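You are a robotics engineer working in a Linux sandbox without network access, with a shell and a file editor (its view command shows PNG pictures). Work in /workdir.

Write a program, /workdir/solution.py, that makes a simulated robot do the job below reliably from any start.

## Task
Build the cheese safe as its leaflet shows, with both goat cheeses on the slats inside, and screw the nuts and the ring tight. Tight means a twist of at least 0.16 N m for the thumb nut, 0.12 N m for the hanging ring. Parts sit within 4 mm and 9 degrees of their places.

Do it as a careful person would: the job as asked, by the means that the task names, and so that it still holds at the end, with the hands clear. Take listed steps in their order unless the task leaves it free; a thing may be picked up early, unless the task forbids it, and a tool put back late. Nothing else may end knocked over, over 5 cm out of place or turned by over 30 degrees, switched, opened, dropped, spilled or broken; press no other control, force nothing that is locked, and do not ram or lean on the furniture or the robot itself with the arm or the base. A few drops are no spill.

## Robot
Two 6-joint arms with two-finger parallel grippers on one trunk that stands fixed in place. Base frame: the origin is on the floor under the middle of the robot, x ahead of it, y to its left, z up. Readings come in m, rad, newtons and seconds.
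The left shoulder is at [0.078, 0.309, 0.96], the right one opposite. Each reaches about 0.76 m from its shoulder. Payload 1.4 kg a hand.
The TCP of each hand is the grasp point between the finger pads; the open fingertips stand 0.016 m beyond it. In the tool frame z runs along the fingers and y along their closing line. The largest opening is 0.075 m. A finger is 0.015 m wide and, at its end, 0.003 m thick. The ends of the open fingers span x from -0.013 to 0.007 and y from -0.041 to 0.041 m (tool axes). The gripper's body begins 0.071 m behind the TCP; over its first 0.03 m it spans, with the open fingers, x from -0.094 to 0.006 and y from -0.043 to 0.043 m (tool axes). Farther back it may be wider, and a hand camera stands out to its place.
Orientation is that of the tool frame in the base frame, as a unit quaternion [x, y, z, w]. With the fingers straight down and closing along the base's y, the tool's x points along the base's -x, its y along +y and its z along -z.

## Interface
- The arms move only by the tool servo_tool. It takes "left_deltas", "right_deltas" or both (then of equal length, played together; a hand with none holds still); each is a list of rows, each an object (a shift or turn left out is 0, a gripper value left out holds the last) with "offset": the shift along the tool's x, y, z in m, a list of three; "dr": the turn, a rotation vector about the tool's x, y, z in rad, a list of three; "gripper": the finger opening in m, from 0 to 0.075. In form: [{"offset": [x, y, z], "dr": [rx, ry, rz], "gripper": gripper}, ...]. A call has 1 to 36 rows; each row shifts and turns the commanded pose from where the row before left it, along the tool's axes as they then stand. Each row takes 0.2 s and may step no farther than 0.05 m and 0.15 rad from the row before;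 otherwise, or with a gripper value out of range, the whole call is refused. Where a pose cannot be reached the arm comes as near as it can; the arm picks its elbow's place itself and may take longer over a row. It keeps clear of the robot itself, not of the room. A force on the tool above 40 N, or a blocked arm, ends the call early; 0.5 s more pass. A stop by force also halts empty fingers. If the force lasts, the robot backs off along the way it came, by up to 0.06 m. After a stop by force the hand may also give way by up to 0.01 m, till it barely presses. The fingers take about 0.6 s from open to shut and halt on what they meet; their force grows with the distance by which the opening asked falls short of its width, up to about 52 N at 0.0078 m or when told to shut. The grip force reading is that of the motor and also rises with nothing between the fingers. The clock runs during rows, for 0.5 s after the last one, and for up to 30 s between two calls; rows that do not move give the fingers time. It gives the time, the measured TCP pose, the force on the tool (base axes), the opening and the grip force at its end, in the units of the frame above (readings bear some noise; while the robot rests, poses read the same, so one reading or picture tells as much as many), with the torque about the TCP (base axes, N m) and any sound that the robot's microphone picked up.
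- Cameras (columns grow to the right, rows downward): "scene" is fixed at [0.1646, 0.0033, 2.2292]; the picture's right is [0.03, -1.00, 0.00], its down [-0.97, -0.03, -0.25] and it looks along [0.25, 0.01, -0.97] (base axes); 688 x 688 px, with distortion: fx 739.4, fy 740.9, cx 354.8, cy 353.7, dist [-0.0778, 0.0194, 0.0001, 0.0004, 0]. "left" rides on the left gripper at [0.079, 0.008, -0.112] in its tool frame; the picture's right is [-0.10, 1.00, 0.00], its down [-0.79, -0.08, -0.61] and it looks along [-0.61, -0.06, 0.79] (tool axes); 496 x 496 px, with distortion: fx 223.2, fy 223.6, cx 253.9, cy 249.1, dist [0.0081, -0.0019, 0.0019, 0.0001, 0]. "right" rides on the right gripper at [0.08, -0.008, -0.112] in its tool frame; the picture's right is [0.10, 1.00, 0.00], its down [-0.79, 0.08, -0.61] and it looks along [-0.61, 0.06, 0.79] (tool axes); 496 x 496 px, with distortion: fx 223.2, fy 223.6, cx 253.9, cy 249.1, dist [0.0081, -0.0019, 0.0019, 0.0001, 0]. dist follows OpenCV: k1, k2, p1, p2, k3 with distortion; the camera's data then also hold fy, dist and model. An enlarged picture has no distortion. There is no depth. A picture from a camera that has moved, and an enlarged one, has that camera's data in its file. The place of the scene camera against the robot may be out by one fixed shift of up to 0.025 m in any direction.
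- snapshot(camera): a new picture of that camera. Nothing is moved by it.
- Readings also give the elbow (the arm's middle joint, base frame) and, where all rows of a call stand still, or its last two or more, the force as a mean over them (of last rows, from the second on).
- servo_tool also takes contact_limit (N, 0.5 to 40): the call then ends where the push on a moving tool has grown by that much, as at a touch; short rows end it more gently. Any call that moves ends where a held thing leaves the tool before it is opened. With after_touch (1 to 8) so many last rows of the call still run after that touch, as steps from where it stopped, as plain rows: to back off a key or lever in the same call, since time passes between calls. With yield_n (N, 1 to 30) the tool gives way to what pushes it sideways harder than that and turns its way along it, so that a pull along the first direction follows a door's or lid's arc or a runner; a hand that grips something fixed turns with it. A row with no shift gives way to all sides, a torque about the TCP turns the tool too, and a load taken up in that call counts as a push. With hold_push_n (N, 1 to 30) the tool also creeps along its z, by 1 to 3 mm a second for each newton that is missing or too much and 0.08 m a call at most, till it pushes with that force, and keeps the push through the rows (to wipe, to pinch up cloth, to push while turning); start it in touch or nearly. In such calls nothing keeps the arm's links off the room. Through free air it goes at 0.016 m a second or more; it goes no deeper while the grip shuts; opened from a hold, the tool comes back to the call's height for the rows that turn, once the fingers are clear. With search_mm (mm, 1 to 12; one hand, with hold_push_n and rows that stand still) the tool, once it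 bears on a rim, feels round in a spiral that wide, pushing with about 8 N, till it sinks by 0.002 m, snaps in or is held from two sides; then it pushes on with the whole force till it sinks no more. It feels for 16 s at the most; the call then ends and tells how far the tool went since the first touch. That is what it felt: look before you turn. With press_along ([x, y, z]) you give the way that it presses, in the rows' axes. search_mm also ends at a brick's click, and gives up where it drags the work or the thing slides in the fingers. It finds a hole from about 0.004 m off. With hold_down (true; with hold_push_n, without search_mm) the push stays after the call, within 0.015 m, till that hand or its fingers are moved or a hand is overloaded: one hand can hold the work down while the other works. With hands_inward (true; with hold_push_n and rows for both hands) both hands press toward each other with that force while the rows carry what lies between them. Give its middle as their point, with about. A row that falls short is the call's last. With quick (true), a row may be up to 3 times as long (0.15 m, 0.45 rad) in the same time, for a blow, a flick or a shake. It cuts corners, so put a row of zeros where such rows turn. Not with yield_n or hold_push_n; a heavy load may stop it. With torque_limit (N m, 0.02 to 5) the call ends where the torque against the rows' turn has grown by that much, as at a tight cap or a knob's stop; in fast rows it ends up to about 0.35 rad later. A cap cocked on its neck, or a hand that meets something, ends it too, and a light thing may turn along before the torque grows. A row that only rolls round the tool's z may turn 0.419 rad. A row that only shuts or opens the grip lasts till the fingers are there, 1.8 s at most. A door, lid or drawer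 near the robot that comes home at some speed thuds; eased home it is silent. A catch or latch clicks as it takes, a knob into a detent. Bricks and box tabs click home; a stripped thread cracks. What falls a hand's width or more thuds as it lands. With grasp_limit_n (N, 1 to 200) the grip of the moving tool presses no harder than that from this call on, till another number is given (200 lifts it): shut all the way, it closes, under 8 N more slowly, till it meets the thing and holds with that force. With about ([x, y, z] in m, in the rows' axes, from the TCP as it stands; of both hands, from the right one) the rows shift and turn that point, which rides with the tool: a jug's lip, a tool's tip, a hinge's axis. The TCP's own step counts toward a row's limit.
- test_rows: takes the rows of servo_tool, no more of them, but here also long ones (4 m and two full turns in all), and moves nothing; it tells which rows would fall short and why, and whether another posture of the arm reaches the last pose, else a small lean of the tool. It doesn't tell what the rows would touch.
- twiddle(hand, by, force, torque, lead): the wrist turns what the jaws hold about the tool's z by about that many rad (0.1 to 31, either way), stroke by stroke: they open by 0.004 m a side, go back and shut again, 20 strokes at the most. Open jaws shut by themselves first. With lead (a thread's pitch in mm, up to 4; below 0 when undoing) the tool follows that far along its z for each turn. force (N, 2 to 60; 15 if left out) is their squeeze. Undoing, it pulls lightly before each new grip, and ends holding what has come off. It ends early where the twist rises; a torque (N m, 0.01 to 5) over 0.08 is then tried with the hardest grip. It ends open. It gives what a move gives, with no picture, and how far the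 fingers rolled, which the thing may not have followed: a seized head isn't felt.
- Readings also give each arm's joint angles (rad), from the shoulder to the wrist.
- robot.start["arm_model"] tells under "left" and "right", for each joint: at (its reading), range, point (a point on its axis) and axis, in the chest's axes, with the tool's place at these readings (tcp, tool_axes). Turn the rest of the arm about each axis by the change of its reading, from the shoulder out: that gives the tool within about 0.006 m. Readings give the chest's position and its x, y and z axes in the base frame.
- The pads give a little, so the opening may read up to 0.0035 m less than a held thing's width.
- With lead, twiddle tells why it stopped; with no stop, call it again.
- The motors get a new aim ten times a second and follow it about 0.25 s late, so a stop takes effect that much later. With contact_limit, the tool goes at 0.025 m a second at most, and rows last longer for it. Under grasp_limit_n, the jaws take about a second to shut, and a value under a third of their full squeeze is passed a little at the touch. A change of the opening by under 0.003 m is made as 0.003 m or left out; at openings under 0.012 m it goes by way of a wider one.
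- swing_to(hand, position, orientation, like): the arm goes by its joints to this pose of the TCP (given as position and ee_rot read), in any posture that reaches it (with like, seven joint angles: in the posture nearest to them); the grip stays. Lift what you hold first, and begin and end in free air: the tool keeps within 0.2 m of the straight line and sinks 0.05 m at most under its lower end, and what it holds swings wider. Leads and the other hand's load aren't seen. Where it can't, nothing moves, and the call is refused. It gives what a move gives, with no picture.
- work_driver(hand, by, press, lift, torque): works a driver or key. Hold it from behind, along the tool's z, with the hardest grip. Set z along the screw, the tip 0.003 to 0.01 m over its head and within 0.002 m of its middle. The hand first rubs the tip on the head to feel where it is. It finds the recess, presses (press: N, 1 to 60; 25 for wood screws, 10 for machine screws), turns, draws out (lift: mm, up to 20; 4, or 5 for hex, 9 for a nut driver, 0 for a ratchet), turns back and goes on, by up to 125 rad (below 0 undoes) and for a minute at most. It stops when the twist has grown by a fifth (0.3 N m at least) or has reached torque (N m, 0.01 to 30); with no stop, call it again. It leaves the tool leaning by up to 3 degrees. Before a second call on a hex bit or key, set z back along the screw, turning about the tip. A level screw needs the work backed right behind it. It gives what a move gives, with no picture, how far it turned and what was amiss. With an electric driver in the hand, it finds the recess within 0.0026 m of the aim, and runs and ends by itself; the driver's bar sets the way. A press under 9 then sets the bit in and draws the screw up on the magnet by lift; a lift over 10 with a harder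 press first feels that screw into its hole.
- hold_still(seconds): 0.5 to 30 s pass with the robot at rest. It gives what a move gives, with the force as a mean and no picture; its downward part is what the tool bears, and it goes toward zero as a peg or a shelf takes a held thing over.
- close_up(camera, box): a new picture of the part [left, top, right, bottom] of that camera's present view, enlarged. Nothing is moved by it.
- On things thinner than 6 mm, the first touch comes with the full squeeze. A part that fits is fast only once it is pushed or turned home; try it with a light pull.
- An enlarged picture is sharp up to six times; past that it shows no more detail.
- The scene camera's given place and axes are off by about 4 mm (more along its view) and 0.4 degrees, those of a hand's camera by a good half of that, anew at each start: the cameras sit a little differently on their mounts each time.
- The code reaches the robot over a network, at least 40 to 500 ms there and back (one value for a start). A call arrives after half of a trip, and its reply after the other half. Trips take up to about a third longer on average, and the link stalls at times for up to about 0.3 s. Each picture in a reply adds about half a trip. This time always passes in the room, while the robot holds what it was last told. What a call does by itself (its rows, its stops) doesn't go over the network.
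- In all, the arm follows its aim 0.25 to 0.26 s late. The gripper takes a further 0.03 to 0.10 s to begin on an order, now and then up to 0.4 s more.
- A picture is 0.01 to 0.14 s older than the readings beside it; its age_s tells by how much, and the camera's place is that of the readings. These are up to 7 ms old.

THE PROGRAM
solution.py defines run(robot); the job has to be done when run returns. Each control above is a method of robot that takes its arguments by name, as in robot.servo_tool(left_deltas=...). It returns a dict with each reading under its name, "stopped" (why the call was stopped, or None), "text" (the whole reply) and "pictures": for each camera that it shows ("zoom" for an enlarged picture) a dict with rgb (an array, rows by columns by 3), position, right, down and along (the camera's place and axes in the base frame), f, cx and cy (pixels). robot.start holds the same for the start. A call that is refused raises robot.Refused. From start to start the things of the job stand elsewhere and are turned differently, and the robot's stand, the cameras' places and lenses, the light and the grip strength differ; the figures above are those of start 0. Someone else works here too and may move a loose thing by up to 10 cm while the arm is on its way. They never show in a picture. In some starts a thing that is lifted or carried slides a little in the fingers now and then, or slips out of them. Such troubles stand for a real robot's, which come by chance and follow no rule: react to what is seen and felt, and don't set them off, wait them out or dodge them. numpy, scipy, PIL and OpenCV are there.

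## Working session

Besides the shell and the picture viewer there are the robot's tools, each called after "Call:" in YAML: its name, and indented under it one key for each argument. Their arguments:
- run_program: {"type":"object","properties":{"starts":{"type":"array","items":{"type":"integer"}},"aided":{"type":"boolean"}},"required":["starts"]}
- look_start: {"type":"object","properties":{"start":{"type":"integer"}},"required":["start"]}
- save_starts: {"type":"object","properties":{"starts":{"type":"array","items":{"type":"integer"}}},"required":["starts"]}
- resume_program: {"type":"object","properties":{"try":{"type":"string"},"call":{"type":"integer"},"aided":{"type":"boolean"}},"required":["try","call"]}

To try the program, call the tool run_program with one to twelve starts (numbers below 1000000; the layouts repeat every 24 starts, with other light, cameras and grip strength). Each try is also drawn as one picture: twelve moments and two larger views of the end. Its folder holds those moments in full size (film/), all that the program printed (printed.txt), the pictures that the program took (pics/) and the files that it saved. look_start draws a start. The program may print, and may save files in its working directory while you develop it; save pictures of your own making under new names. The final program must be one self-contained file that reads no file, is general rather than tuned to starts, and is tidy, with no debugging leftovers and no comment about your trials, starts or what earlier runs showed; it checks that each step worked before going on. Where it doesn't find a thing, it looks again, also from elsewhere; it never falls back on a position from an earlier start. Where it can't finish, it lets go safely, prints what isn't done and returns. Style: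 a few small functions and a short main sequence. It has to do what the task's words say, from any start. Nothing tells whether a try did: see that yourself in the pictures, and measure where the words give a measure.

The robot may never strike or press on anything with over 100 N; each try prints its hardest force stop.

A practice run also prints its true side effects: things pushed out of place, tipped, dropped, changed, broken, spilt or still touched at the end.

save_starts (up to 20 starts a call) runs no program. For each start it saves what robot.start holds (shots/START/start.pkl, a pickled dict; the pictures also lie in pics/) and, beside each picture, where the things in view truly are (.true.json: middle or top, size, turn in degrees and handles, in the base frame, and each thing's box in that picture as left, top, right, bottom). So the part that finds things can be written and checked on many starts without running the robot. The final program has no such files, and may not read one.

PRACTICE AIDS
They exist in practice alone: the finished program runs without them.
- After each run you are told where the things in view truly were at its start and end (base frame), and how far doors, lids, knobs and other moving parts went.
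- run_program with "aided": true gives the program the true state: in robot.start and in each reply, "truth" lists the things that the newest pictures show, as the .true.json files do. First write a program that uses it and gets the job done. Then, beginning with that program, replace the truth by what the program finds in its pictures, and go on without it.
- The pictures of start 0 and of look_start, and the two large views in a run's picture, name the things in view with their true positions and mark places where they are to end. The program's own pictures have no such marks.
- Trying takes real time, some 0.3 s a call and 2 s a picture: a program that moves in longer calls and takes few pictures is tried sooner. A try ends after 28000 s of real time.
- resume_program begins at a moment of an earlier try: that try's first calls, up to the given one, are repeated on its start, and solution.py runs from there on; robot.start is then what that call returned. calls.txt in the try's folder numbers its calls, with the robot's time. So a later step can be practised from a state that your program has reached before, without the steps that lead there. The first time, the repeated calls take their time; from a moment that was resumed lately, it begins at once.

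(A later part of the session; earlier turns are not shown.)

```bash
cd /workdir; cat src/c_vision.py src/d_arm.py
```

```text
# ---------------------------------------------------------------- pictures

# Log red/green, log blue/green and log brightness against the table's colour: middles and spreads.
COLOUR_MIDDLE = np.array([(0, 0, -0.05), (-0.68, 0.25, 0.05), (-0.11, -0.24, 0.25), (-0.1, -0.7, 0.2), (-0.28, -0.07, 0.8),
                          (-0.31, 0.16, -0.65), (-0.33, 0.17, 0.6)])
COLOUR_SPREAD = np.array([(0.08, 0.06, 0.3), (0.15, 0.1, 0.45), (0.11, 0.08, 0.45), (0.16, 0.2, 0.6), (0.06, 0.07, 0.3),
                          (0.11, 0.1, 0.45), (0.07, 0.07, 0.5)])
# How well a colour that is seen (row) stands for one that is expected (column): shade and gloss change colours.
ALIKE = np.maximum(np.eye(7, 8), 0.3 * np.outer(np.arange(7) != TABLE, np.arange(8) != TABLE))
ALIKE[[CREAM, WOOD, WOOD], [BRASS, BRASS, CREAM]] = 0.7, 0.5, 0.5


class View:
    """A picture and the camera that took it."""

    def __init__(self, picture, camera):
        self.camera, self.rgb, self.size = camera, picture["rgb"], len(picture["rgb"])
        self.focal = vec(picture["f"], picture.get("fy", picture["f"]))
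        self.centre, self.dist = vec(picture["cx"], picture["cy"]) - 0.5, picture.get("dist")
        self.smooth = cv2.GaussianBlur(self.rgb.astype(np.float32), (0, 0), 0.7)

    @property
    def T(self):
        return self.camera.T

    def project(self, points):
        local = carry(inverse(self.T), points)
        x, y = np.moveaxis(local[..., :2] / np.maximum(local[..., 2:], 1e-3), -1, 0)
        if self.dist is not None:
            k1, k2, p1, p2, _ = self.dist
            r2 = np.minimum(x * x + y * y, 4.0)
            gain = 1 + k1 * r2 + k2 * r2 * r2
            x, y = x * gain + 2 * p1 * x * y + p2 * (r2 + 2 * x * x), y * gain + p1 * (r2 + 2 * y * y) + 2 * p2 * x * y
        return np.stack([x, y], -1) * self.focal + self.centre

    def rays(self, pixels):
        xy = (np.reshape(pixels, (-1, 2)) - self.centre) / self.focal
        if self.dist is not None and len(xy):
            xy = cv2.undistortPoints(xy[:, None], np.eye(3), np.array(self.dist, float))[:, 0]
        return unit(np.c_[xy, np.ones(len(xy))] @ self.T[:3, :3].T)

    def on_level(self, pixels, z):
        origin, rays = self.T[:3, 3], self.rays(pixels)
        return origin + rays * (z - origin[2]) / np.minimum(rays[:, 2:], -1e-3)

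    def scale(self, point):
        """Pixels to a metre at this point."""
        return self.focal[0] / max(np.linalg.norm(point - self.T[:3, 3]), 0.08)

    def inside(self, pixels, margin=0):
        return ((pixels > margin) & (pixels < self.size - 1 - margin)).all(-1)

    def sample(self, pixels):
        return cv2.remap(self.smooth, pixels.astype(np.float32), None, cv2.INTER_LINEAR, borderMode=cv2.BORDER_REPLICATE)

    def like(self):
        return self.colours(self.smooth)

    def colours(self, rgb):
        """For each pixel, how much it looks like each of the known colours."""
        r, g, b = np.moveaxis(np.log(rgb + 2.0) - self.camera.white, -1, 0)
        seen = np.stack([r - g, b - g, (r + g + b) / 3], -1).astype(np.float32)
        far = (((seen[..., None, :] - COLOUR_MIDDLE) / COLOUR_SPREAD) ** 2).sum(-1)
        like = (1 + far / 8) ** -4
        return like / like.sum(-1, keepdims=True) @ ALIKE


def camera_pose(picture):
    R = np.array([picture["right"], picture["down"], picture["along"]]).T
    return pose(picture["position"], Rotation.from_matrix(R).as_matrix())


class Camera(Frame):
    """The scene camera, or one that rides on an arm."""

    def __init__(self, robot, name, arm=None):
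        picture = robot.start["pictures"][name]
        self.nominal = (inverse(arm.reading) if arm else np.eye(4)) @ camera_pose(picture)
        super().__init__(self.nominal, arm)
        self.robot, self.name, self.white = robot, name, None
        self.whole = View(picture, self)

    def zoom(self, points, least=0.2):
        """An enlarged picture round these points; least is its smallest share of the whole view."""
        size = self.whole.size
        pixels = np.clip(self.whole.project(np.reshape(points, (-1, 3))), 0, size)
        half = np.clip(np.ptp(pixels, axis=0).max() * 0.55, least * size / 2, size / 2)
        middle = np.clip((pixels.min(0) + pixels.max(0)) / 2, half, size - half)
        box = [int(edge) for edge in (*(middle - half), *(middle + half))]
        picture = self.robot.close_up(camera=self.name, box=box)["pictures"]["zoom"]
        if self.parent:
            self.parent.locate(camera_pose(picture) @ inverse(self.nominal))
        return View(picture, self)


def cast(bodies, origin, rays):
    """Depth, colour and number of the body that each ray meets first; the table's number is -1."""
    depth = np.where(rays[:, 2] < -1e-3, (TABLE_Z - origin[2]) / np.minimum(rays[:, 2], -1e-3), np.inf)
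    on_top = (np.abs(origin[:2] + rays[:, :2] * np.minimum(depth, 9)[:, None]) < (1.0, 0.8)).all(1)
    colours, owners = np.where(on_top & np.isfinite(depth), TABLE, OTHER), np.full(len(rays), -1)
    for number, body in enumerate(bodies):
        T = body.T
        way = carry(T, body.shape.middle) - origin
        near = np.flatnonzero(way @ way - np.maximum(rays @ way, 0) ** 2 < body.shape.reach ** 2)
        if len(near):
            run, colour = body.shape.cast(carry(inverse(T), origin), rays[near] @ T[:3, :3])
            first = run < depth[near]
            depth[near[first]], colours[near[first]], owners[near[first]] = run[first], colour[first], number
    return depth, colours, owners


def render(view, bodies, step, low=(0, 0), high=(np.inf, np.inf)):
    """Pixels on a grid, with the depth, colour and body that the models put there."""
    pixels = np.stack(np.meshgrid(*[np.arange(max(a, 0) + step / 2, min(b, view.size - 1), step) for a, b in zip(low, high)]), -1)
    return (pixels, *(a.reshape(pixels.shape[:2]) for a in cast(bodies, view.T[:3, 3], view.rays(pixels))))


def outline(view, body, marks):
    """Places and directions of a body's edge marks, as this camera sees them."""
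    T = body.T
    points, directions = carry(T, marks[:, :3]), marks[:, 3:6] @ T[:3, :3].T
    return points + marks[:, 6:] * unit(np.cross(directions, points - view.T[:3, 3])), directions


def visible_marks(view, body, bodies):
    """The marks of a body that nothing hides, with their pixels, normals and the colours on either side."""
    origin = view.T[:3, 3]
    points, directions = outline(view, body, body.shape.marks)
    pixels = view.project(points)
    along = view.project(points + MM * directions) - pixels
    run = np.linalg.norm(points - origin, axis=1)
    keep = view.inside(pixels, 4) & ((points - origin) @ view.T[:3, 2] > 0.03)
    keep &= np.linalg.norm(along, axis=1) > 0.25 * MM * view.focal[0] / run
    numbers, pixels, normals = np.flatnonzero(keep), pixels[keep], unit(along[keep]) @ [[0, 1], [-1, 0]]
    aside = max(1.5, view.focal[0] / 500) * normals
    rays = np.r_[unit(points[keep] - origin), view.rays(np.r_[pixels - aside, pixels + aside])]
    depth, colours, owners = (a.reshape(3, -1) for a in cast(bodies, origin, rays))
    slack = 1.2 * MM + np.abs(body.shape.marks[numbers, 6]) * 0.7
    robot = np.array([b.kind == "robot" for b in bodies] + [False])
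    keep = (depth[0] > run[keep] - slack) & ~(robot[owners] & (depth < run[keep] + 0.01)).any(0)
    return numbers[keep], pixels[keep], normals[keep], colours[1:, keep].T


def find_edges(view, pixels, normals, sides, reach):
    """For each expected edge: how far along its normal the picture has it, and how clearly."""
    steps = np.arange(-int(reach) - 3, int(reach) + 4.0)
    line = pixels[:, None] + steps[:, None] * normals[:, None]
    along = (normals @ [[0, 1], [-1, 0]])[:, None] * 1.5
    rgb = (view.sample(line - along) + view.sample(line) + view.sample(line + along)) / 3
    slope = np.linalg.norm(rgb[:, 2:] - rgb[:, :-2], axis=-1)
    contrast = slope[:, 1:-1] / (rgb[:, 2:-2].mean(-1) + 25)
    like, rows = view.colours(rgb), np.arange(len(pixels))
    first, second = like[rows, :, sides[:, 0]], like[rows, :, sides[:, 1]]
    first_drop, second_rise = first[:, :-4] - first[:, 4:], second[:, 4:] - second[:, :-4]
    fits = np.where((sides[:, :1] == sides[:, 1:]), 0.35 * (first[:, :-4] + first[:, 4:]),
                    0.1 + np.maximum(first_drop, second_rise) * 0.6 + np.minimum(first_drop, second_rise) * 0.3)
    fits = np.where((sides == OTHER).any(1)[:, None], np.maximum(fits, 0.5), fits)
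    peak = (slope[:, 1:-1] >= slope[:, :-2]) & (slope[:, 1:-1] > slope[:, 2:])
    clear = peak * np.maximum(fits, 0) * contrast ** 2 / (contrast ** 2 + 0.12 ** 2)
    best = (clear * np.exp(-0.6 * (steps[2:-2] / reach) ** 2)).argmax(1)
    before, top, after = (slope[rows, best + k] for k in range(3))
    return steps[best + 2] + np.clip(0.5 * (before - after) / np.minimum(before - 2 * top + after, -1e-6), -0.5, 0.5), clear[rows, best]


def match(view, body, bodies, reach):
    """Pairs a body's visible edges with edges in the picture, no farther off than reach."""
    numbers, pixels, normals, sides = visible_marks(view, body, bodies)
    if len(numbers) < 6:
        return None
    scale = view.scale(carry(body.T, body.shape.marks[numbers, :3].mean(0)))
    reach = np.clip(reach * scale, 2, 40)
    offsets, clear = find_edges(view, pixels, normals, sides, reach)
    return SimpleNamespace(view=view, body=body, marks=body.shape.marks[numbers], normals=normals,
                           found=pixels + offsets[:, None] * normals, clear=clear, reach=reach, scale=scale)


def misfit(pair):
    points, _ = outline(pair.view, pair.body, pair.marks)
    return points, ((pair.view.project(points) - pair.found) * pair.normals).sum(1)


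def normal_equations(belief, pairs):
    H, b = np.zeros_like(belief.P), np.zeros(len(belief.P))
    for pair in pairs:
        (points, error), camera = misfit(pair), pair.view.T
        local = carry(inverse(camera), points)
        across = pair.normals * pair.view.focal / local[:, 2:]
        slope = np.c_[across, -(across * local[:, :2]).sum(1) / local[:, 2]] @ camera[:3, :3].T
        J, S = np.c_[slope, np.cross(points, slope)], belief.slope(pair.body) - belief.slope(pair.view.camera)
        weight = pair.clear / (1 + (error / (0.3 * pair.reach)) ** 2) ** 2
        weight *= min(1, 3 / np.sqrt(len(error))) / (0.4 ** 2 + (0.2 * MM * pair.scale) ** 2)
        H, b = H + S.T @ (J.T @ (J * weight[:, None])) @ S, b + S.T @ (J.T @ (weight * error))
    return H, b


def in_view(view, body):
    middle = carry(body.T, body.shape.middle)
    ahead = (middle - view.T[:3, 3]) @ view.T[:3, 2] > -body.shape.reach
    return ahead and len(body.shape.marks) and view.inside(view.project(carry(body.T, body.shape.marks[::3, :3]))).any()


def stray(belief, view, body):
    """How far from their expected places a body's edges may lie, across the line of sight."""
    doubt = belief.doubt(body, view.camera, pose(carry(body.T, body.shape.middle), view.T[:3, :3]))
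    return 2.2 * np.hypot(doubt[:2].max(), doubt[3:].max() * body.shape.reach)


def fit(belief, views, targets, bodies, reach=None, first_step=None):
    """Corrects all that is believed till the targets' edges lie on the pictures' edges."""
    moved = np.zeros(len(belief.P)) if first_step is None else first_step
    belief.nudge(moved)
    seen = [(view, body, reach or min(stray(belief, view, body), 0.012)) for view in views for body in targets if in_view(view, body)]
    farthest = max([far for _, _, far in seen], default=0)
    for share in (1, 0.8, 0.5, 0.3, 0.15, 0) if farthest > 4 * MM else (1, 0.5, 0):
        pairs = [pair for view, body, far in seen if (pair := match(view, body, bodies, MM + share * far))]
        for _ in range(3):
            H, b = normal_equations(belief, pairs)
            P = np.linalg.solve(np.eye(len(H)) + belief.P @ H, belief.P)
            step = P @ (H @ moved - b) - moved
            belief.nudge(step)
            moved = moved + step
    belief.P = (P + P.T) / 2
    return pairs


def agreement(pairs, body=None):
    """The share of the expected edges that was found in place, and their number."""
    good = [np.minimum(pair.clear / 0.25, 1) * (np.abs(misfit(pair)[1]) < max(1.0, 0.6 * MM * pair.scale))
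            for pair in pairs if body in (None, pair.body)]
    return (np.concatenate(good).mean(), sum(map(len, good))) if good else (0.0, 0)


def table_white(view, bodies):
    """The camera's colour of the table, against which all other colours are judged."""
    pixels, depth, colours, _ = render(view, bodies, view.size / 60)
    spots = view.on_level(pixels, TABLE_Z).reshape(*depth.shape, 3)
    near = (colours == TABLE) & (np.abs(spots[..., :2] - (0.6, 0)) < (0.25, 0.55)).all(-1)
    seen = np.log(view.sample(pixels)[near] + 2)
    reddest = seen[:, 0] - seen[:, 1] + 0.5 * (seen[:, 2] - seen[:, 1])
    return np.median(seen[reddest > np.percentile(reddest, 80) - 0.12], 0)


def coloured_points(view, bodies, targets):
    """Points on and round the targets, but not at their very outline: their expected colours, and which are on the targets."""
    corners = np.clip(view.project(np.vstack([carry(body.T, body.shape.corners) for body in targets])), 0, view.size)
    step = max(np.sqrt(np.prod(np.ptp(corners, axis=0))) / 45, 2)
    pixels, depth, colours, owners = render(view, bodies, step, corners.min(0) - 5 * step, corners.max(0) + 5 * step)
    wanted = np.isin(owners, [bodies.index(body) for body in targets])
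    if not wanted.any():
        return np.zeros((0, 3)), np.zeros(0, int), np.zeros(0, bool)
    off_outline = step * (distance_transform_edt(wanted) + distance_transform_edt(~wanted) - 0.5)
    keep = (off_outline > 2.5) & (wanted | (off_outline < 5 * step))
    keep &= (colours != OTHER) & ~np.array([body.kind == "robot" for body in bodies] + [False])[owners]
    return view.T[:3, 3] + view.rays(pixels[keep]) * depth[keep, None], colours[keep], wanted[keep]


def likeness(view, body, bodies):
    """How well the colours on and round a body fit the picture; None if too little of it can be seen."""
    points, colours, on = coloured_points(view, bodies, [body])
    if on.sum() < 25:
        return None
    like = view.colours(view.sample(view.project(points)[None]))[0, np.arange(len(points)), colours]
    return min(like[side].mean() for side in (on, ~on) if side.any())


def merit(pairs, views, body, bodies):
    """From 0 to 2: how well a body's edges and colours fit the pictures; None if it is hidden."""
    share, count = agreement(pairs, body)
    likes = [like for view in views if (like := likeness(view, body, bodies)) is not None]
    return share + max(likes) if likes and count >= 10 else None


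def read_grooves(belief, view, post, bodies):
    """Gathers on which faces a post is grooved, by where it isn't blue. Tells whether its model had to be turned."""
    spots = [(13, z) for z in range(12, 90, 15)] + [(10, -0.1), (10, 100.1)] * 2
    probes = np.array([[(x, y, z) for y in (0, -8.5, 8.5)] for x, z in spots]) * MM
    points = np.array([carry(post.T @ turn(k * np.pi / 2 * EZ), probes) for k in range(4)]).reshape(-1, 3)
    origin, pixels = view.T[:3, 3], view.project(points)
    seen = view.inside(pixels, 3) & (cast(bodies, origin, unit(points - origin))[0] > np.linalg.norm(points - origin, axis=1) - MM)
    blue = view.colours(view.sample(pixels[None]))[0, :, BLUE].reshape(4, -1, 3)
    flanks, pixels = blue[..., 1:].min(-1), pixels.reshape(4, -1, 3, 2)
    weight = seen.reshape(4, -1, 3).all(-1) * np.clip(np.linalg.norm(pixels[:, :, 1] - pixels[:, :, 2], axis=-1) / 15 - 0.6, 0, 1)
    post.grooves = 0.9 * post.grooves + (weight * (flanks > 0.35) * np.clip(0.7 * flanks - blue[..., 0], -0.25, 0.25)).sum(1)
    first = (post.grooves + np.roll(post.grooves, -1) + (0.05, 0, 0, 0)).argmax()
    post.grooves = np.roll(post.grooves, -first)
    belief.relabel(post, turn(first * np.pi / 2 * EZ))
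    return first != 0


def rough_step(belief, view, targets, bodies, alone=False, cells=124):
    """A first correction, from draws of what may be, that brings the colours in the picture into place."""
    points, colours, _ = coloured_points(view, bodies, targets)
    if len(points) < 20:
        return np.zeros(len(belief.P))
    like = view.colours(cv2.resize(view.smooth, (cells, cells), interpolation=cv2.INTER_AREA))
    like[render(view, [body for body in bodies if body.kind == "robot"], view.size / cells)[3] >= 0] = 0.3
    S = belief.slope(targets[0]) - belief.slope(None if alone else view.camera)
    root = np.linalg.cholesky(S @ belief.P @ S.T + 1e-12 * np.eye(6))
    draws = RANDOM.normal(size=(900, 6)) * 1.3
    for _ in range(4):
        motions = draws @ root.T
        pixels = view.project(points + motions[:, None, :3] + np.cross(motions[:, None, 3:], points))
        x, y = np.clip(np.moveaxis(pixels, -1, 0) * cells / view.size, 0, cells - 1).astype(int)
        score = np.where(view.inside(pixels), like[y, x, colours], 0.3).mean(1) - 0.001 * (draws ** 2).sum(1)
        best = draws[np.argsort(-score)[:12]]
        draws = np.r_[best, RANDOM.multivariate_normal(best[:4].mean(0), np.cov(best.T), 250)]
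    return belief.P @ S.T @ np.linalg.solve(root.T, best[0])


# ---------------------------------------------------------------- arms

JOINT_LOW, JOINT_HIGH = vec(-2.4, -1.2, 0.4, -1.48, -1.42, -1.99), vec(2.4, 2.0, 2.9, 1.48, 1.42, 1.99)
JOINT_AXES = (2, 1, 1, 1, 0, 2)
JOINT_SHIFTS = [(0, 0, 0), (0.02, 0, 0), (0, 0, 0.264), (-0.06, 0, 0.245), (0, 0, 0.074), (0, 0, 0)]
WRIST_TO_TCP = vec(0.044, 0, 0.1663)
LINK_MASSES = vec(0, 0, 0.9, 0.5, 0.6, 0.8)
# Each joint may read wrong by a fixed angle, by a share of its angle, by its load and by its play.
JOINT_DOUBT = np.repeat(vec(2.0, 0.6, 0.25, 0.13), 6) * DEG
MIDDLE_POSTURE = vec(0, 0.6, 1.3, 0.8, 0, 0)


def joint_frames(shoulder, q):
    """The frames behind the six joints, and the tool's; q may be a stack of postures."""
    frames, T = [], pose(shoulder)
    for angle, axis, shift in zip(np.moveaxis(q, -1, 0), JOINT_AXES, JOINT_SHIFTS):
        step, a, b = np.tile(pose(shift), (*np.shape(angle), 1, 1)), (axis + 1) % 3, (axis + 2) % 3
        step[..., a, a] = step[..., b, b] = np.cos(angle)
        step[..., b, a], step[..., a, b] = np.sin(angle), -np.sin(angle)
        frames.append(T := T @ step)
    return frames + [T @ pose(WRIST_TO_TCP)]


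def joint_angles(shoulder, T):
    """The posture for each tool pose; where it is too far, the elbow comes out straight."""
    x, y, z = np.moveaxis(T[..., :3, 3] - T[..., :3, :3] @ WRIST_TO_TCP - shoulder, -1, 0)
    swivel = np.arctan2(y, x)
    c, s = np.cos(swivel)[..., None], np.sin(swivel)[..., None]
    ahead, aside = c * T[..., 0, :3] + s * T[..., 1, :3], c * T[..., 1, :3] - s * T[..., 0, :3]
    pitch = np.arctan2(ahead[..., 2], T[..., 2, 2])
    out, up = np.hypot(x, y) - 0.02 - 0.074 * np.sin(pitch), z - 0.074 * np.cos(pitch)
    upper, fore = 0.264, np.hypot(0.06, 0.245)
    bend = np.arccos(np.clip((out ** 2 + up ** 2 - upper ** 2 - fore ** 2) / (2 * upper * fore), -1, 1))
    lift, elbow = np.arctan2(out, up) - np.arctan2(fore * np.sin(bend), upper + fore * np.cos(bend)), bend + np.arctan2(0.06, 0.245)
    return np.stack([swivel, lift, elbow, wrap(pitch - lift - elbow), -np.arcsin(np.clip(aside[..., 2], -1, 1)),
                     np.arctan2(aside[..., 0], aside[..., 1])], -1)


def leeway(q):
    """How far a posture is from the nearest end of a joint; below zero it can't be taken."""
    return np.minimum(q - JOINT_LOW, JOINT_HIGH - q).min(-1)


def heading_pose(p, heading, pitch):
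    """The tool at p, leaning by pitch from straight down towards the heading."""
    return pose(p, rotation(heading * EZ) @ rotation((np.pi - pitch) * EY))


class Arm(Frame):
    """One arm. As a frame it is the true pose of the tool, which the filter tells from the read one."""

    def __init__(self, robot, name, belief):
        super().__init__(np.eye(4))
        self.robot, self.name, self.belief = robot, name, belief
        self.side = 1 if name == "left" else -1
        self.shoulder, self.errors, self.read_q = vec(0.06, 0.3 * self.side, 0.96), np.zeros(24), None
        self.hand, self.held = Body("robot", np.eye(4), self, hand_shape(75)), None
        self.links = [Body("robot", np.eye(4), shape=shape) for shape in LINKS]
        self.bodies, self.park, self.width = self.links + [self.hand], vec(1.7 * self.side, -0.1, 1.55, 1.2, 0, 0), None
        belief.add(self, JOINT_DOUBT)
        self.read(robot.start)
        self.aim, self.errand, self.mishaps = self.reading, None, []
        self.camera = belief.add(Camera(robot, name, self), spread(2.2, 0.25))

    @property
    def parked(self):
        return np.abs(self.q - self.park).max() < 0.2

    @property
    def has_lost(self):
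        return self.held is not None and self.gap < max(self.width - 6 * MM, 2 * MM)

    def tool(self, q):
        return joint_frames(self.shoulder, q)[-1]

    def posture(self, T):
        return joint_angles(self.shoulder, T)

    def error_terms(self, q):
        """The joints' axes and places, and how the joints' errors follow from the filter's entries."""
        frames = joint_frames(self.shoulder, q)
        axes, places = np.array([T[:3, k] for T, k in zip(frames, JOINT_AXES)]), np.array([T[:3, 3] for T in frames[:6]])
        masses = np.r_[places[:5], [carry(frames[6], (-0.035, 0, -0.1))]]
        loads = [np.cross(LINK_MASSES[k:] @ (masses[k:] - places[k]), -9.81 * EZ) @ axes[k] for k in range(6)]
        return axes, places, np.hstack([np.eye(6), np.diag(q - MIDDLE_POSTURE), np.diag(loads), np.eye(6)])

    def read(self, reply):
        self.gap, self.force = reply[self.name + "_finger_gap"], vec(*reply.get(self.name + "_mean force", reply[self.name + "_wrist_force"]))
        self.twist = reply[self.name + "_wrist_torque"][2]
        self.hand.shape = hand_shape(round(self.gap / MM))
        self.locate(pose(reply[self.name + "_position"], Rotation.from_quat(reply[self.name + "_ee_rot"]).as_matrix()))

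    def locate(self, reading):
        """Takes in a new reading of the tool's pose. What was known of the joints' play fades as they move."""
        q = self.posture(reading)
        if self.read_q is not None:
            travel = np.abs(q - self.read_q)
            keep = np.exp(-(travel + 0.2 * travel.sum()) / 0.1)
            self.belief.fade(self.index[18:], keep, JOINT_DOUBT[18:])
            self.errors = self.errors * np.r_[np.ones(18), keep]
        self.reading, self.read_q, self.terms = reading, q, self.error_terms(q)
        self.nudge(0)

    def nudge(self, step):
        axes, places, terms = self.terms
        self.errors = self.errors + step
        self.q = self.read_q + terms @ self.errors
        frames = joint_frames(self.shoulder, self.q)
        self.local = frames[-1]
        self.gain = adjoint(inverse(self.local)) @ np.c_[np.cross(places, axes), axes].T @ terms
        for link, T in zip(self.links, frames[1:4]):
            link.local = T

    def rows(self, postures, speed=1.0, since=None):
        """Rows that take the true tool through these postures, from where the rows before have left its aim."""
        rows, last_q = [], self.q if since is None else since
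        for q in postures:
            tools = self.tool(np.linspace(last_q, q, 7))
            lengths = np.array([np.linalg.norm(difference(A, B).reshape(2, 3), axis=1) for A, B in zip(tools, tools[1:])])
            for true_q in np.linspace(last_q, q, int((lengths.max(0) * 6 / (0.04, 0.125)).max() / speed) + 2)[1:]:
                goal = self.tool(true_q - self.error_terms(true_q)[2] @ self.errors)
                step, self.aim = difference(self.aim, goal), goal
                count = int((np.linalg.norm(step.reshape(2, 3), axis=1) / (0.049, 0.148)).max()) + 1
                rows += [dict(offset=(step[:3] @ rotation(step[3:] * k / count) / count).tolist(), dr=(step[3:] / count).tolist()) for k in range(count)]
            last_q = q
        return rows

    def line(self, goal, start=None, spacing=0.02):
        """Postures along the straight line to a tool pose."""
        start = self.T if start is None else start
        shift, twist = np.linalg.norm(difference(start, goal).reshape(2, 3), axis=1)
        shares = np.linspace(0, 1, int(max(shift / spacing, twist / 0.12)) + 2)[1:]
        return self.posture(np.array([between(start, goal, share) for share in shares]))
```

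```bash
cd /workdir; cat src/e_find.py src/f_ways.py src/g_grips.py
```

```text
# ---------------------------------------------------------------- finding parts

def resting(kind, *turns):
    """How a part lies on the table after these turns, against a flat frame under its middle."""
    shape, T = SHAPES[kind], functools.reduce(np.matmul, [turn(v) for v in turns], np.eye(4))
    return shifted(T, -np.r_[carry(T, shape.middle)[:2], carry(T, shape.corners)[:, 2].min()])


# For each kind: its colour, and its ways to lie with the turns to try (step and span, in degrees).
LOOKS = dict(
    roof=(BLUE, [(resting("roof"), 5, 90)]),
    base=(WOOD, [(resting("base"), 5, 90)]),
    rack=(WOOD, [(resting("rack"), 5, 180)]),
    leaflet=(PAPER, [(resting("leaflet", -48 * DEG * EZ), 6, 100)]),
    post=(BLUE, [(resting("post"), 18, 360), (resting("post", np.pi / 2 * EY), 8, 180)]),
    cheese=(CREAM, [(resting("cheese"), 360, 360), (resting("cheese", np.pi / 2 * EY), 15, 180)]),
    slat=(WOOD, [(resting("slat"), 4, 180)]),
    nut=(BRASS, [(resting("nut"), 360, 360)]),
    ring=(DARK, [(resting("ring", -106.2 * DEG * EX), 15, 360), (resting("ring"), 20, 180)]),
    panel=(WOOD, [(resting("panel", np.pi / 2 * EX), 6, 180)]))
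# Moves after which a part looks much the same.
VARIANTS = dict(base=np.array([np.eye(4), turn(np.pi / 2 * EZ)]), rack=np.array([pose((0, y, 0)) for y in (0, 0.05, -0.05)]))


def on_table(shift_mm, turn_deg):
    return spread(vec(shift_mm, shift_mm, 0.25), vec(0.2, 0.2, turn_deg))


def table_bounds(view, bodies):
    """How far ahead of the robot the table begins, and where it ends to the right and to the left."""
    def table_share(xs, ys):
        pixels = view.project(np.stack(np.meshgrid(xs, ys, TABLE_Z), -1)[:, :, 0])
        hidden = cast([body for body in bodies if body.kind == "robot"], view.T[:3, 3], view.rays(pixels))[2].reshape(pixels.shape[:2]) >= 0
        return view.colours(view.sample(pixels))[..., TABLE] * (view.inside(pixels) & ~hidden)

    def beginning(places, shares, level):
        share = np.percentile(shares, 65, axis=0)
        return places[np.cumsum(share - level * np.percentile(share, 85)).argmin()]

    xs, ys = np.arange(0.1, 0.6, MM), np.arange(0.75, 0.3, -3 * MM)
    edge = beginning(xs, table_share(xs, np.arange(-0.5, 0.5, 0.01)), 0.8)
    return edge, *(beginning(side * ys, table_share(edge + np.arange(0.03, 0.5, 0.01), side * ys).T, 0.7) for side in SIGNS)


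def unexplained(cell, view, colour):
    """For each pixel: how much it has this colour without a known body being the reason, and whether one covers it."""
    bodies = cell.bodies()
    _, _, colours, owners = render(view, bodies, 2)
    opaque = np.array([body.kind in ("robot", "leaflet") for body in bodies] + [False])[owners]
    reason = opaque | (owners >= 0) & ((colours == colour) | (colours == OTHER))

    def grown(mask, by):
        return cv2.dilate(cv2.resize(mask.astype(np.uint8), (view.size,) * 2), np.ones((by, by))) > 0

    return view.like[..., colour].astype(np.float32) * ~grown(reason, 3), grown(owners >= 0, 1)


def template(view, shape, T, colour):
    """Pixel offsets on a shape and just round it, from the pixel of its middle."""
    centre, corners = view.project(carry(T, shape.middle)), view.project(carry(T, shape.corners))
    step = max(np.sqrt(np.prod(np.ptp(corners, axis=0))) / 28, 1.0)
    grid = np.stack(np.meshgrid(*[np.arange(a - 3 * step, b + 3 * step, step) for a, b in zip(corners.min(0), corners.max(0))]), -1)
    depth, colours = shape.cast(carry(inverse(T), view.T[:3, 3]), view.rays(grid) @ T[:3, :3])
    on = (np.isfinite(depth) & (colours == colour)).reshape(grid.shape[:2])
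    around = (cv2.dilate(on.astype(np.uint8), np.ones((5, 5))) > 0) & ~np.isfinite(depth).reshape(on.shape)
    return [np.round(grid[mask] - centre).astype(int) for mask in (on, around)]


def proposals(cell, view, kind):
    """Poses at which a part of this kind would explain the picture's colours, the best first."""
    (colour, rests), shape, found = LOOKS[kind], SHAPES[kind], []
    like, covered = unexplained(cell, view, colour)
    tile = view.size // (8 if shape.reach < 0.1 else 4)
    inner, plain = np.where(covered, np.maximum(like, 0.35), like), np.uint8(like > 0.6)

    def mean(picture, pixels):
        return cv2.remap(picture, pixels.astype(np.int16), None, cv2.INTER_NEAREST, borderMode=cv2.BORDER_REPLICATE).mean(1)

    for (rest, step, span), corner in itertools.product(rests, itertools.product(range(0, view.size, tile), repeat=2)):
        height = TABLE_Z + carry(rest, shape.middle)[2]
        spot = view.on_level(vec(*corner) + tile / 2, height)[0]
        if not (0.05 < spot[0] < 1.15 and abs(spot[1]) < 0.85):
            continue
        size = view.scale(spot) * np.sort(shape.high - shape.low)[1]
        seeds = corner + np.stack(np.meshgrid(*[np.arange(0, tile, max(int(size / 16), 2))] * 2), -1).reshape(-1, 2)
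        about = seeds[:, None] + RANDOM.normal(0, size / 4, (24, 2)).astype(int)
        seeds = seeds[(mean(like, about) > 0.42) | (mean(plain, about) > 0.2)]
        for yaw in np.arange(0, span, step) * DEG if len(seeds) else ():
            on, around = template(view, shape, flat(*spot[:2], yaw) @ rest, colour)
            scores = mean(inner, seeds[:, None] + on) - mean(like, seeds[:, None] + around)
            odds = 1.0 if rest is rests[0][0] else 0.8
            found.append((scores.max() * odds, flat(*view.on_level(seeds[scores.argmax()], height)[0, :2], yaw) @ rest))
    kept = []
    for score, T in sorted(found, key=lambda entry: -entry[0]):
        new = all(np.abs(difference(T, other) / spread(20, 40)).max() > 1 for _, other in kept)
        if score > 0.22 and len(kept) < 12 and new and cell.edge - 0.06 < T[0, 3] < 1.05:
            kept.append((score, T))
    return kept


def try_pose(cell, view, body, T, leaning):
    """Fits a body that is not known yet from one guess. Gives the merit and the filter's state, and undoes the fit."""
    belief, bodies, before, results = cell.belief, cell.bodies() + [body], cell.belief.state(), []
    belief.put(body, T, None, on_table(3 + 70 * body.shape.reach, 5) + leaning)
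    belief.nudge(rough_step(belief, view, [body], bodies, alone=True))
    for rough in body.T @ VARIANTS.get(body.kind, np.eye(4)[None]):
        belief.restore(before)
        belief.put(body, rough, None, spread(20, 3) if body.kind == "leaflet" else on_table(40, 12) + leaning)
        pairs, body.grooves = fit(belief, [view], [body], bodies, 3 * MM + 0.05 * body.shape.reach), np.zeros(4)
        if body.kind == "post" and read_grooves(belief, view, body, bodies):
            belief.loosen(body, on_table(5, 10) + leaning / 2)
            pairs = fit(belief, [view], [body], bodies, 3 * MM)
        results.append(((merit(pairs, [view], body, bodies) or 0) * stands_free(body, body.T, cell.things), belief.state()))
    belief.restore(before)
    return best_of(results)


def best_of(results):
    return max(results, key=lambda result: result[0])


def confirm(cell, camera, body, T):
    """Fits a body to a close picture round a proposed pose; it stays there if edges and colours agree."""
    view = camera.zoom(carry(T, body.shape.corners * 1.15))
    score, state = try_pose(cell, view, body, T, 0)
    if 0.55 < score < 1.35:
        middle = carry(T, body.shape.middle)
        near = [other for _, other in proposals(cell, view, body.kind) if np.linalg.norm(carry(other, body.shape.middle) - middle) < 0.025]
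        score, state = best_of([(score, state)] + [try_pose(cell, view, body, other, 0) for other in near[:4]])
        if 0.75 < score < 1.25:
            leaning = [try_pose(cell, view, body, other, spread((0, 0, 3), (5, 5, 0))) for other in [T] + near[:2]]
            score, state = best_of([(score, state)] + [(other - 0.15, state) for other, state in leaning])
    trace("confirm", body.kind, round(score, 2))
    if score > 1.08:
        cell.belief.restore(state)
    return score > 1.08


def stands_free(body, T, others):
    """Whether a body at this pose would leave the others their room."""
    depths = [other.shape.distance(carry(inverse(other.T) @ T, body.shape.skin)) for other in others]
    return all((depth < 1.5 * MM).mean() < 0.3 and (depth < -MM).mean() < 0.15 for depth in depths)


def find(cell, view, missing):
    """Looks in one picture for the bodies that are missing, the plainest first; those found join the known ones."""
    for least, kind in itertools.product((0.55, 0.25), LOOKS):
        wanted, refused = [body for body in missing if body.kind == kind and body not in cell.things], 0
        for score, T in proposals(cell, view, kind) if wanted else ():
            plain = score > least - 2 * SHAPES[kind].reach
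            if wanted and plain and refused < 3 and stands_free(wanted[-1], T, cell.things):
                if confirm(cell, view.camera, wanted[-1], T):
                    cell.things.append(wanted.pop())
                else:
                    refused += 1
                trace("find", kind, round(score, 2))


# ---------------------------------------------------------------- free ways

FAR = 0.03


def table_gaps(shape, poses):
    return (poses[..., 2, :3] @ shape.corners.T).min(-1) + poses[..., 2, 3] - TABLE_Z


def gaps(shape, poses, bodies):
    """For each pose of a shape: how near it comes to the bodies, up to FAR. The robot counts as 15 mm nearer."""
    result, middles, back = np.full(len(poses), FAR), poses[:, :3, :3] @ shape.middle + poses[:, :3, 3], inverse(poses)
    for body in bodies:
        T, extra = body.T, 15 * MM * (body.kind == "robot")
        off = np.abs(carry(inverse(T), middles) - body.shape.middle) - (body.shape.high - body.shape.low) / 2
        near = np.flatnonzero(np.linalg.norm(np.maximum(off, 0), axis=1) < shape.reach + FAR)
        for some in np.array_split(near, len(near) // 100 + 1):
            D = (back[some] @ T).astype(np.float32)
            points = D[:, :3, :3] @ body.shape.skin.T.astype(np.float32) + D[:, :3, 3:]
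            room = ((shape.high - shape.low) / 2 + FAR + extra).astype(np.float32)[:, None]
            which, number = np.nonzero((np.abs(points - shape.middle.astype(np.float32)[:, None]) < room).all(1))
            if len(which):
                np.minimum.at(result, some[which], shape.distance(points[which, :, number]) - extra)
    return result


def clearance(arm, postures, bodies, hand=None):
    """For each posture: how near the arm, its hand and its load come to the bodies and the table."""
    frames = joint_frames(arm.shoulder, postures)
    movers = [(hand or arm.hand.shape, frames[6]), (LINKS[1], frames[2]), (LINKS[2], frames[3])]
    if arm.held and not hand:
        movers.append((arm.held.shape, frames[6] @ arm.held.local))
    return np.min([np.minimum(gaps(shape, poses, bodies), table_gaps(shape, poses)) for shape, poses in movers], 0)


def is_free(cell, arm, first, last, ends, margin):
    """Whether the arm gets from one posture to another by this margin; near the route's ends it may pass more closely."""
    postures = np.linspace(first, last, int(np.abs(last - first).max() / 0.035) + 3)
    places = arm.tool(postures)[:, :3, 3]
    need = np.min([np.minimum(margin, min(gap - MM, margin / 4) + 4 * margin * np.linalg.norm(places - end, axis=1)) for end, gap in ends], 0)
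    if arm.held and cell.inset(places).min() < min(0.03, *(cell.inset(end) - MM for end, _ in ends)):
        return False
    return all((clearance(arm, postures[k::3], cell.obstacles(arm)) >= need[k::3]).all() for k in range(3))


def way_points(cell, arm, first, last):
    """Postures over both ends of a route, and others that lie more or less between them."""
    lifted = np.array([shifted(arm.tool(q), rise * EZ + back * unit((arm.shoulder - arm.tool(q)[:3, 3]) * (1, 1, 0)))
                       for q in (first, last) for rise, back in ((0.03, 0), (0.06, 0.01), (0.11, 0), (0.11, 0.06), (0.17, 0.1), (0.03, 0.08))])
    blends = first + RANDOM.uniform(0, 1, (60, 1)) * (last - first)
    noise = RANDOM.normal(size=(60, 3)) * (0.25, 0.35, 0.25) - (0, 0.35, 0)
    blends[:, :4] += np.c_[noise, -noise[:, 1:].sum(1)]
    postures = np.clip(np.r_[arm.posture(lifted), blends], JOINT_LOW + 0.05, JOINT_HIGH - 0.05)
    return postures[clearance(arm, postures, cell.obstacles(arm)) > np.where(np.arange(len(postures)) < len(lifted), 0.002, 0.02)]


def cheapest_path(costs, sources, ends):
    """The cheapest chain of nodes from one of the sources to one of the ends."""
    totals, before, _ = dijkstra(np.where(np.isfinite(costs), costs + 1e-9, 0), indices=sources, return_predecessors=True, min_only=True)
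    path = [min(ends, key=totals.__getitem__)]
    while before[path[0]] >= 0:
        path.insert(0, before[path[0]])
    return path if len(path) > 1 else None


def route(cell, arm, goal, margin=0.02):
    """Postures that lead to the goal clear of everything, or None."""
    nodes = np.array([arm.q, goal])
    ends = list(zip(arm.tool(nodes)[:, :3, 3], clearance(arm, nodes, cell.obstacles(arm))))
    if ends[1][1] < 0:
        return None
    if is_free(cell, arm, *nodes, ends, margin):
        return [goal]
    nodes = np.r_[nodes, way_points(cell, arm, *nodes)]
    places, checked = arm.tool(nodes)[:, :3, 3], set()
    costs = np.abs(nodes - nodes[:, None]).max(-1) + 4 * np.linalg.norm(places - places[:, None], axis=-1) + 0.15
    costs[0, 1] = np.inf
    while len(checked) < 250 and (path := cheapest_path(costs, [0], [1])):
        for a, b in zip(path, path[1:]):
            if (a, b) not in checked and not is_free(cell, arm, nodes[a], nodes[b], ends, margin):
                costs[a, b] = np.inf
            checked.add((a, b))
            if costs[a, b] == np.inf:
                break
        else:
            return nodes[path[1:]]
    return route(cell, arm, goal, margin / 2) if margin > 0.006 else None


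def viewpoint(cell, arm, points, distance, across=None, shun=(), lowest=0.0):
    """A posture from which the arm's camera sees these points; across names a line of sight to differ from."""
    postures = np.r_[[arm.q], RANDOM.uniform(JOINT_LOW + 0.15, JOINT_HIGH - 0.15, (30000, 6)) * (0.6, 1, 1, 1, 0.8, 0.8)]
    tools = arm.tool(postures)
    cameras = tools @ arm.camera.local
    sight = points.mean(0) - cameras[:, :3, 3]
    x, y, z = np.einsum("ni,nij->jn", unit(sight), cameras[:, :3, :3])
    cost = np.abs(np.linalg.norm(sight, axis=1) - distance) / 0.08 + 0.3 * np.abs(postures - arm.q).max(1)
    cost += np.where((z > 0) & (np.hypot(x * 0.7, y + 0.35) < 0.25) & (tools[:, 2, 3] > TABLE_Z + lowest), 0, np.inf)
    if across is None:
        cost += 2 * unit(sight)[:, 2]
    else:
        cost += 3 * (unit(sight * (1, 1, 0)) @ unit(across * (1, 1, 0))) ** 2 + 3 * np.abs(unit(sight)[:, 2] + 0.35)
    cost[0] -= 0.7
    best = np.argsort(cost)[:min(80, np.isfinite(cost).sum())]
    bodies = cell.obstacles(arm)
    best = best[clearance(arm, postures[best], bodies + list(shun)) > FAR - MM] if len(best) else best
    for number in best[:40]:
        origin = cameras[number, :3, 3]
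        depth = cast(bodies, origin, unit(points - origin))[0]
        cost[number] += 8 * (depth < np.linalg.norm(points - origin, axis=1) - 0.02).mean()
    return postures[min(best[:40], key=cost.__getitem__)] if len(best) else None


# ---------------------------------------------------------------- grips, and chains of them

def yaws(count, span=2 * np.pi):
    return np.array([turn(k * span / count * EZ) for k in range(count)])


def flipped(turns, axis, height):
    return np.r_[turns, turns @ turn(np.pi * unit(axis), height * MM * EZ)]


# The turns that leave each part as it is.
SAME = dict(slat=yaws(2), cheese=flipped(yaws(24), EX, 15.7), post=flipped(yaws(1), EX + EY, 50), panel=flipped(yaws(2), EX, 49.5),
            roof=yaws(4), nut=yaws(24), ring=yaws(2))
# Where each part is pinched: x and z of the spot, closing line, width, how far past the TCP the spot lies (mm), and a cost.
PINCHES = dict(
    slat=[(x, z, EY, 12, 11, (x / 28) ** 2 + (z - 9) / 5) for x in (-46, -22, 0, 22, 46) for z in (9, 11, 12.5)],
    cheese=[(0, z, EY, 56, 5, (z - 17) / 10) for z in (17, 22)],
    post=[(0, z, side * EY, 26, 9, cost) for z, cost in ((3, 1.5), (12, 0), (26, 0), (50, 0.5), (74, 0), (88, 0), (97, 1.5)) for side in SIGNS],
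    peg=[(0, z, EY, 34, depth, (z - 86) / 8 + (depth - 8) / 4) for z in (86, 91, 95) for depth in (8, 11)],
    panel=[(x, 91, EY, 6, 7, abs(x) / 80) for x in (-42, -20, 0, 20, 42)],
    roof=[(0, z, R[:3, 1], 36, 9, (z - 23) / 10) for z in (23, 25.5) for R in yaws(6, np.pi / 2)],
    nut=[(0, z, EY, 24, 11.5, (z - 9.5) / 4) for z in (9.5, 11, 12.5)],
    ring=[(0, z, axis, 26, 11, 0.3) for z in (5, 7.5) for axis in (EX, EY)] + [(0, 30, EX, 35.5, depth, 0.5) for depth in (8, 13)]
    + [(0, 42, EY, 6, 5, 0)])
HOVER = 0.04


@functools.cache
def grips(kind):
    """The tool poses, in the part's frame, that hold it without the hand touching it elsewhere."""
    found = []
    for x, z, axis, width, depth, cost in PINCHES[kind]:
        upright = pose(vec(x, 0, z) * MM, np.array([np.cross(EZ, axis), axis, -EZ]).T)
        tools = np.array([upright @ turn(angle * EY) @ pose(-depth * MM * EZ) for angle in np.arange(0, 360, 3.75 if kind in ("nut", "peg") else 7.5) * DEG])
        clear = gaps(hand_shape(round(width) + 6), tools, [Body(kind, np.eye(4))]) > 1.5 * MM
        found += [(tool, width * MM, cost) for tool in tools[clear]]
    return SimpleNamespace(**dict(zip(("tools", "widths", "costs"), map(np.array, zip(*found)))))


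def tightness(room, scale):
    return np.where(room > 0.15 * scale, 3 * np.exp(-np.maximum(room, 0) / scale), np.inf)


def grips_on(cell, part):
    """The grips to reckon with: all of them, or the one in which a hand has the part."""
    if part.parent in cell.arms:
        return SimpleNamespace(tools=inverse(part.local)[None], widths=vec(part.parent.width), costs=vec(0))
    return grips(part.kind)


class Spot:
    """A pose at which a part is taken or left, with the cost of each grip there, by arm and equal turn."""

    def __init__(self, cell, part, T, rise=HOVER, after=None, turns=None, pinches=None):
        self.cell, self.part, self.T, self.after, self.checked = cell, part, T, after or self, False
        self.grips = pinches or grips_on(cell, part)
        self.tools = (T @ (SAME[part.kind] if turns is None else turns))[:, None] @ self.grips.tools
        self.postures = np.array([arm.posture(self.tools) for arm in cell.arms])
        self.lifted = np.array([arm.posture(shifted(self.tools, rise * EZ)) for arm in cell.arms])
        self.dislike = np.array([self.grips.costs / 2 + 0.5 * (1 + self.tools[..., 2, 2]) + self.ill_luck(arm) for arm in cell.arms])
        self.costs = self.dislike + tightness(np.minimum(leeway(self.postures), leeway(self.lifted)), 0.1)
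        self.costs[[part.parent is cell.other(arm) for arm in cell.arms]] = np.inf
        self.rough = self.costs + tightness(table_gaps(hand_shape(40), self.tools), 4 * MM)

    @property
    def cost(self):
        return (self.costs if self.checked else self.rough).min(1)

    def ill_luck(self, arm):
        """Counts against tool poses like those at which something has gone wrong."""
        return sum(2 * np.exp(-np.square((self.tools - tool) * (2, 2, 2, 25)).sum((-1, -2))) for tool in arm.mishaps)

    def check(self, things=None):
        """Adds what it costs to pass close by the other things."""
        if self.checked:
            return self
        others = [body for body in things or self.cell.things if body is not self.part] + [self.cell.chest]
        self.costs[~np.isfinite(self.rough)], self.checked = np.inf, True
        for (number, arm), width in itertools.product(enumerate(self.cell.arms), np.unique(self.grips.widths)):
            some = np.isfinite(self.costs[number]) & (self.grips.widths == width)
            if some.any():
                hand = hand_shape(round(width / MM) + 12)
                room = np.minimum(*(clearance(arm, postures[number][some], others, hand) for postures in (self.postures, self.lifted)))
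                self.costs[number][some] += tightness(room, 4 * MM)
        return self


def free_places(cell, part, count=10):
    """Places on the table with room for the part, spread out, and outside the ground that is kept free."""
    grid = np.array([(x, y, TABLE_Z) for x in np.arange(0.25, 0.62, 0.02) for y in np.arange(-0.54, 0.55, 0.02)])
    grid = grid[cell.inset(grid) > 0.04 + part.shape.high[:2].max()]
    taken = np.vstack([carry(body.T, body.shape.skin[::3]) for body in cell.things + cell.kept_free if body is not part])
    room = cKDTree(taken[:, :2]).query(grid[:, :2])[0] - np.linalg.norm(part.shape.high[:2] - part.shape.low[:2]) / 2
    merit = np.where(room > 0.022, np.minimum(room, 0.07) + 0.4 * np.minimum(cell.inset(grid), 0.1) - 0.12 * grid[:, 0] - 0.03 * np.abs(grid[:, 1]), -np.inf)
    places = []
    while len(places) < count and merit.max() > -np.inf:
        places.append(grid[merit.argmax()])
        merit[np.linalg.norm(grid - places[-1], axis=1) < 0.075] = -np.inf
    return places


def rest_spots(cell, part):
    """Where a part may be set down to be taken anew. A ring that is let go at a slant settles upright."""
    if part.kind == "panel":
        slots = [cell.loose("rack")[0].T @ pose(vec(0, y, z) * MM) for y, z in RACK_SLOTS]
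        others = [panel for panel in cell.loose("panel") if panel is not part]
        return [Spot(cell, part, T) for T in slots if gaps(part.shape, T[None], others)[0] > 0.01]
    spots, count = [], dict(post=12, ring=8, slat=6, roof=3).get(part.kind, 1)
    for place, yaw in itertools.product(free_places(cell, part), np.arange(count) * (2 * np.pi / count) * (1.02 if count < 8 else 1)):
        frame = flat(*place[:2], yaw)
        spots.append(Spot(cell, part, frame @ resting(part.kind)))
        if part.kind == "ring":
            upright = spots[-1]
            spots += [Spot(cell, part, frame @ resting("ring", slant * DEG * EX), after=upright) for slant in (-18, -25)]
            spots += [Spot(cell, part, frame @ LOOKS["ring"][1][0][0])]
    return spots


def cheapest_chain(sources, rests, goals, direct=True):
    """The cheapest chain of spots from a source to a goal, with one grip from each to the next."""
    spots, first, last = sources + rests + goals, len(sources), len(sources) + len(rests)
    arrive, leave = (np.array([spot.cost.ravel() for spot in some]) for some in (spots, [spot.after for spot in spots]))
    costs = np.array([(row + arrive).min(1) + 3 for row in leave])
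    while True:
        costs[:, :first] = costs[last:] = np.inf
        costs[:first, last:] += 0 if direct else np.inf
        path = cheapest_path(costs, range(first), range(last, len(spots)))
        unchecked = [k for k in path or () if not (spots[k].checked and spots[k].after.checked) and (direct or k < last)]
        if not unchecked:
            return ([spots[k] for k in path], costs[path[:-1], path[1:]].sum()) if path else (None, np.inf)
        for k in unchecked:
            spots[k].check()
            spots[k].after.check()
            arrive[k], leave[k] = spots[k].cost.ravel(), spots[k].after.cost.ravel()
            costs[k], costs[:, k] = (leave[k] + arrive).min(1) + 3, (leave + arrive[k]).min(1) + 3


def first_leg(cell, parts, ends, direct=True):
    """The next carry that brings one of the parts nearer to one of the end spots, or there if one grip does."""
    sources = [Spot(cell, part, part.T) for part in parts]
    chain, cost = cheapest_chain(sources, [], ends) if direct else (None, np.inf)
    if cost > 9.5:
        chain, cost = cheapest_chain(sources, rest_spots(cell, parts[0]), ends, direct)
    return chain and leg_between(cell, *chain[:2], ends)


def leg_between(cell, source, target, ends):
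    """The arm, hold and final pose with which a part best goes from one spot to another."""
    costs = source.cost + target.cost
    number, grip = np.unravel_index(costs.argmin(), costs.shape)
    here, there = (spot.tools[spot.costs[number, :, grip].argmin(), grip] for spot in (source, target))
    hold, width = inverse(source.part.T) @ here, source.grips.widths[grip]
    trace("leg", source.part.kind, cell.arms[number].name, target in ends, round(costs.min(), 1), "pitch", *(round(np.arccos(min(1, -T[2, 2])) / DEG) for T in (here, there)))
    return SimpleNamespace(part=source.part, arm=cell.arms[number], hold=hold, width=width, gap=min(width + 15 * MM, 0.075),
                           target=there @ inverse(hold), goal=ends.index(target) if target in ends else None, cost=costs.min())



def held_leg(cell, arm, ends):
    """The carry for a part that is in the hand already: to one of the end spots if its hold allows, or else to a rest."""
    choices = []
    for spots, extra in ((ends, 0), (rest_spots(cell, arm.held), 4)):
        for spot in sorted(spots, key=lambda spot: spot.cost.min())[:20]:
            spot.check()
            choices.append((spot.cost.min() + extra, spot))
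    cost, target = min(choices, key=lambda choice: choice[0], default=(np.inf, None))
    if cost == np.inf:
        return None
    there = target.tools[target.costs[cell.arms.index(arm), :, 0].argmin(), 0]
    trace("held leg", arm.held.kind, arm.name, round(cost, 1), target in ends)
    return SimpleNamespace(part=arm.held, arm=arm, target=there @ arm.held.local, goal=ends.index(target) if target in ends else None)
```

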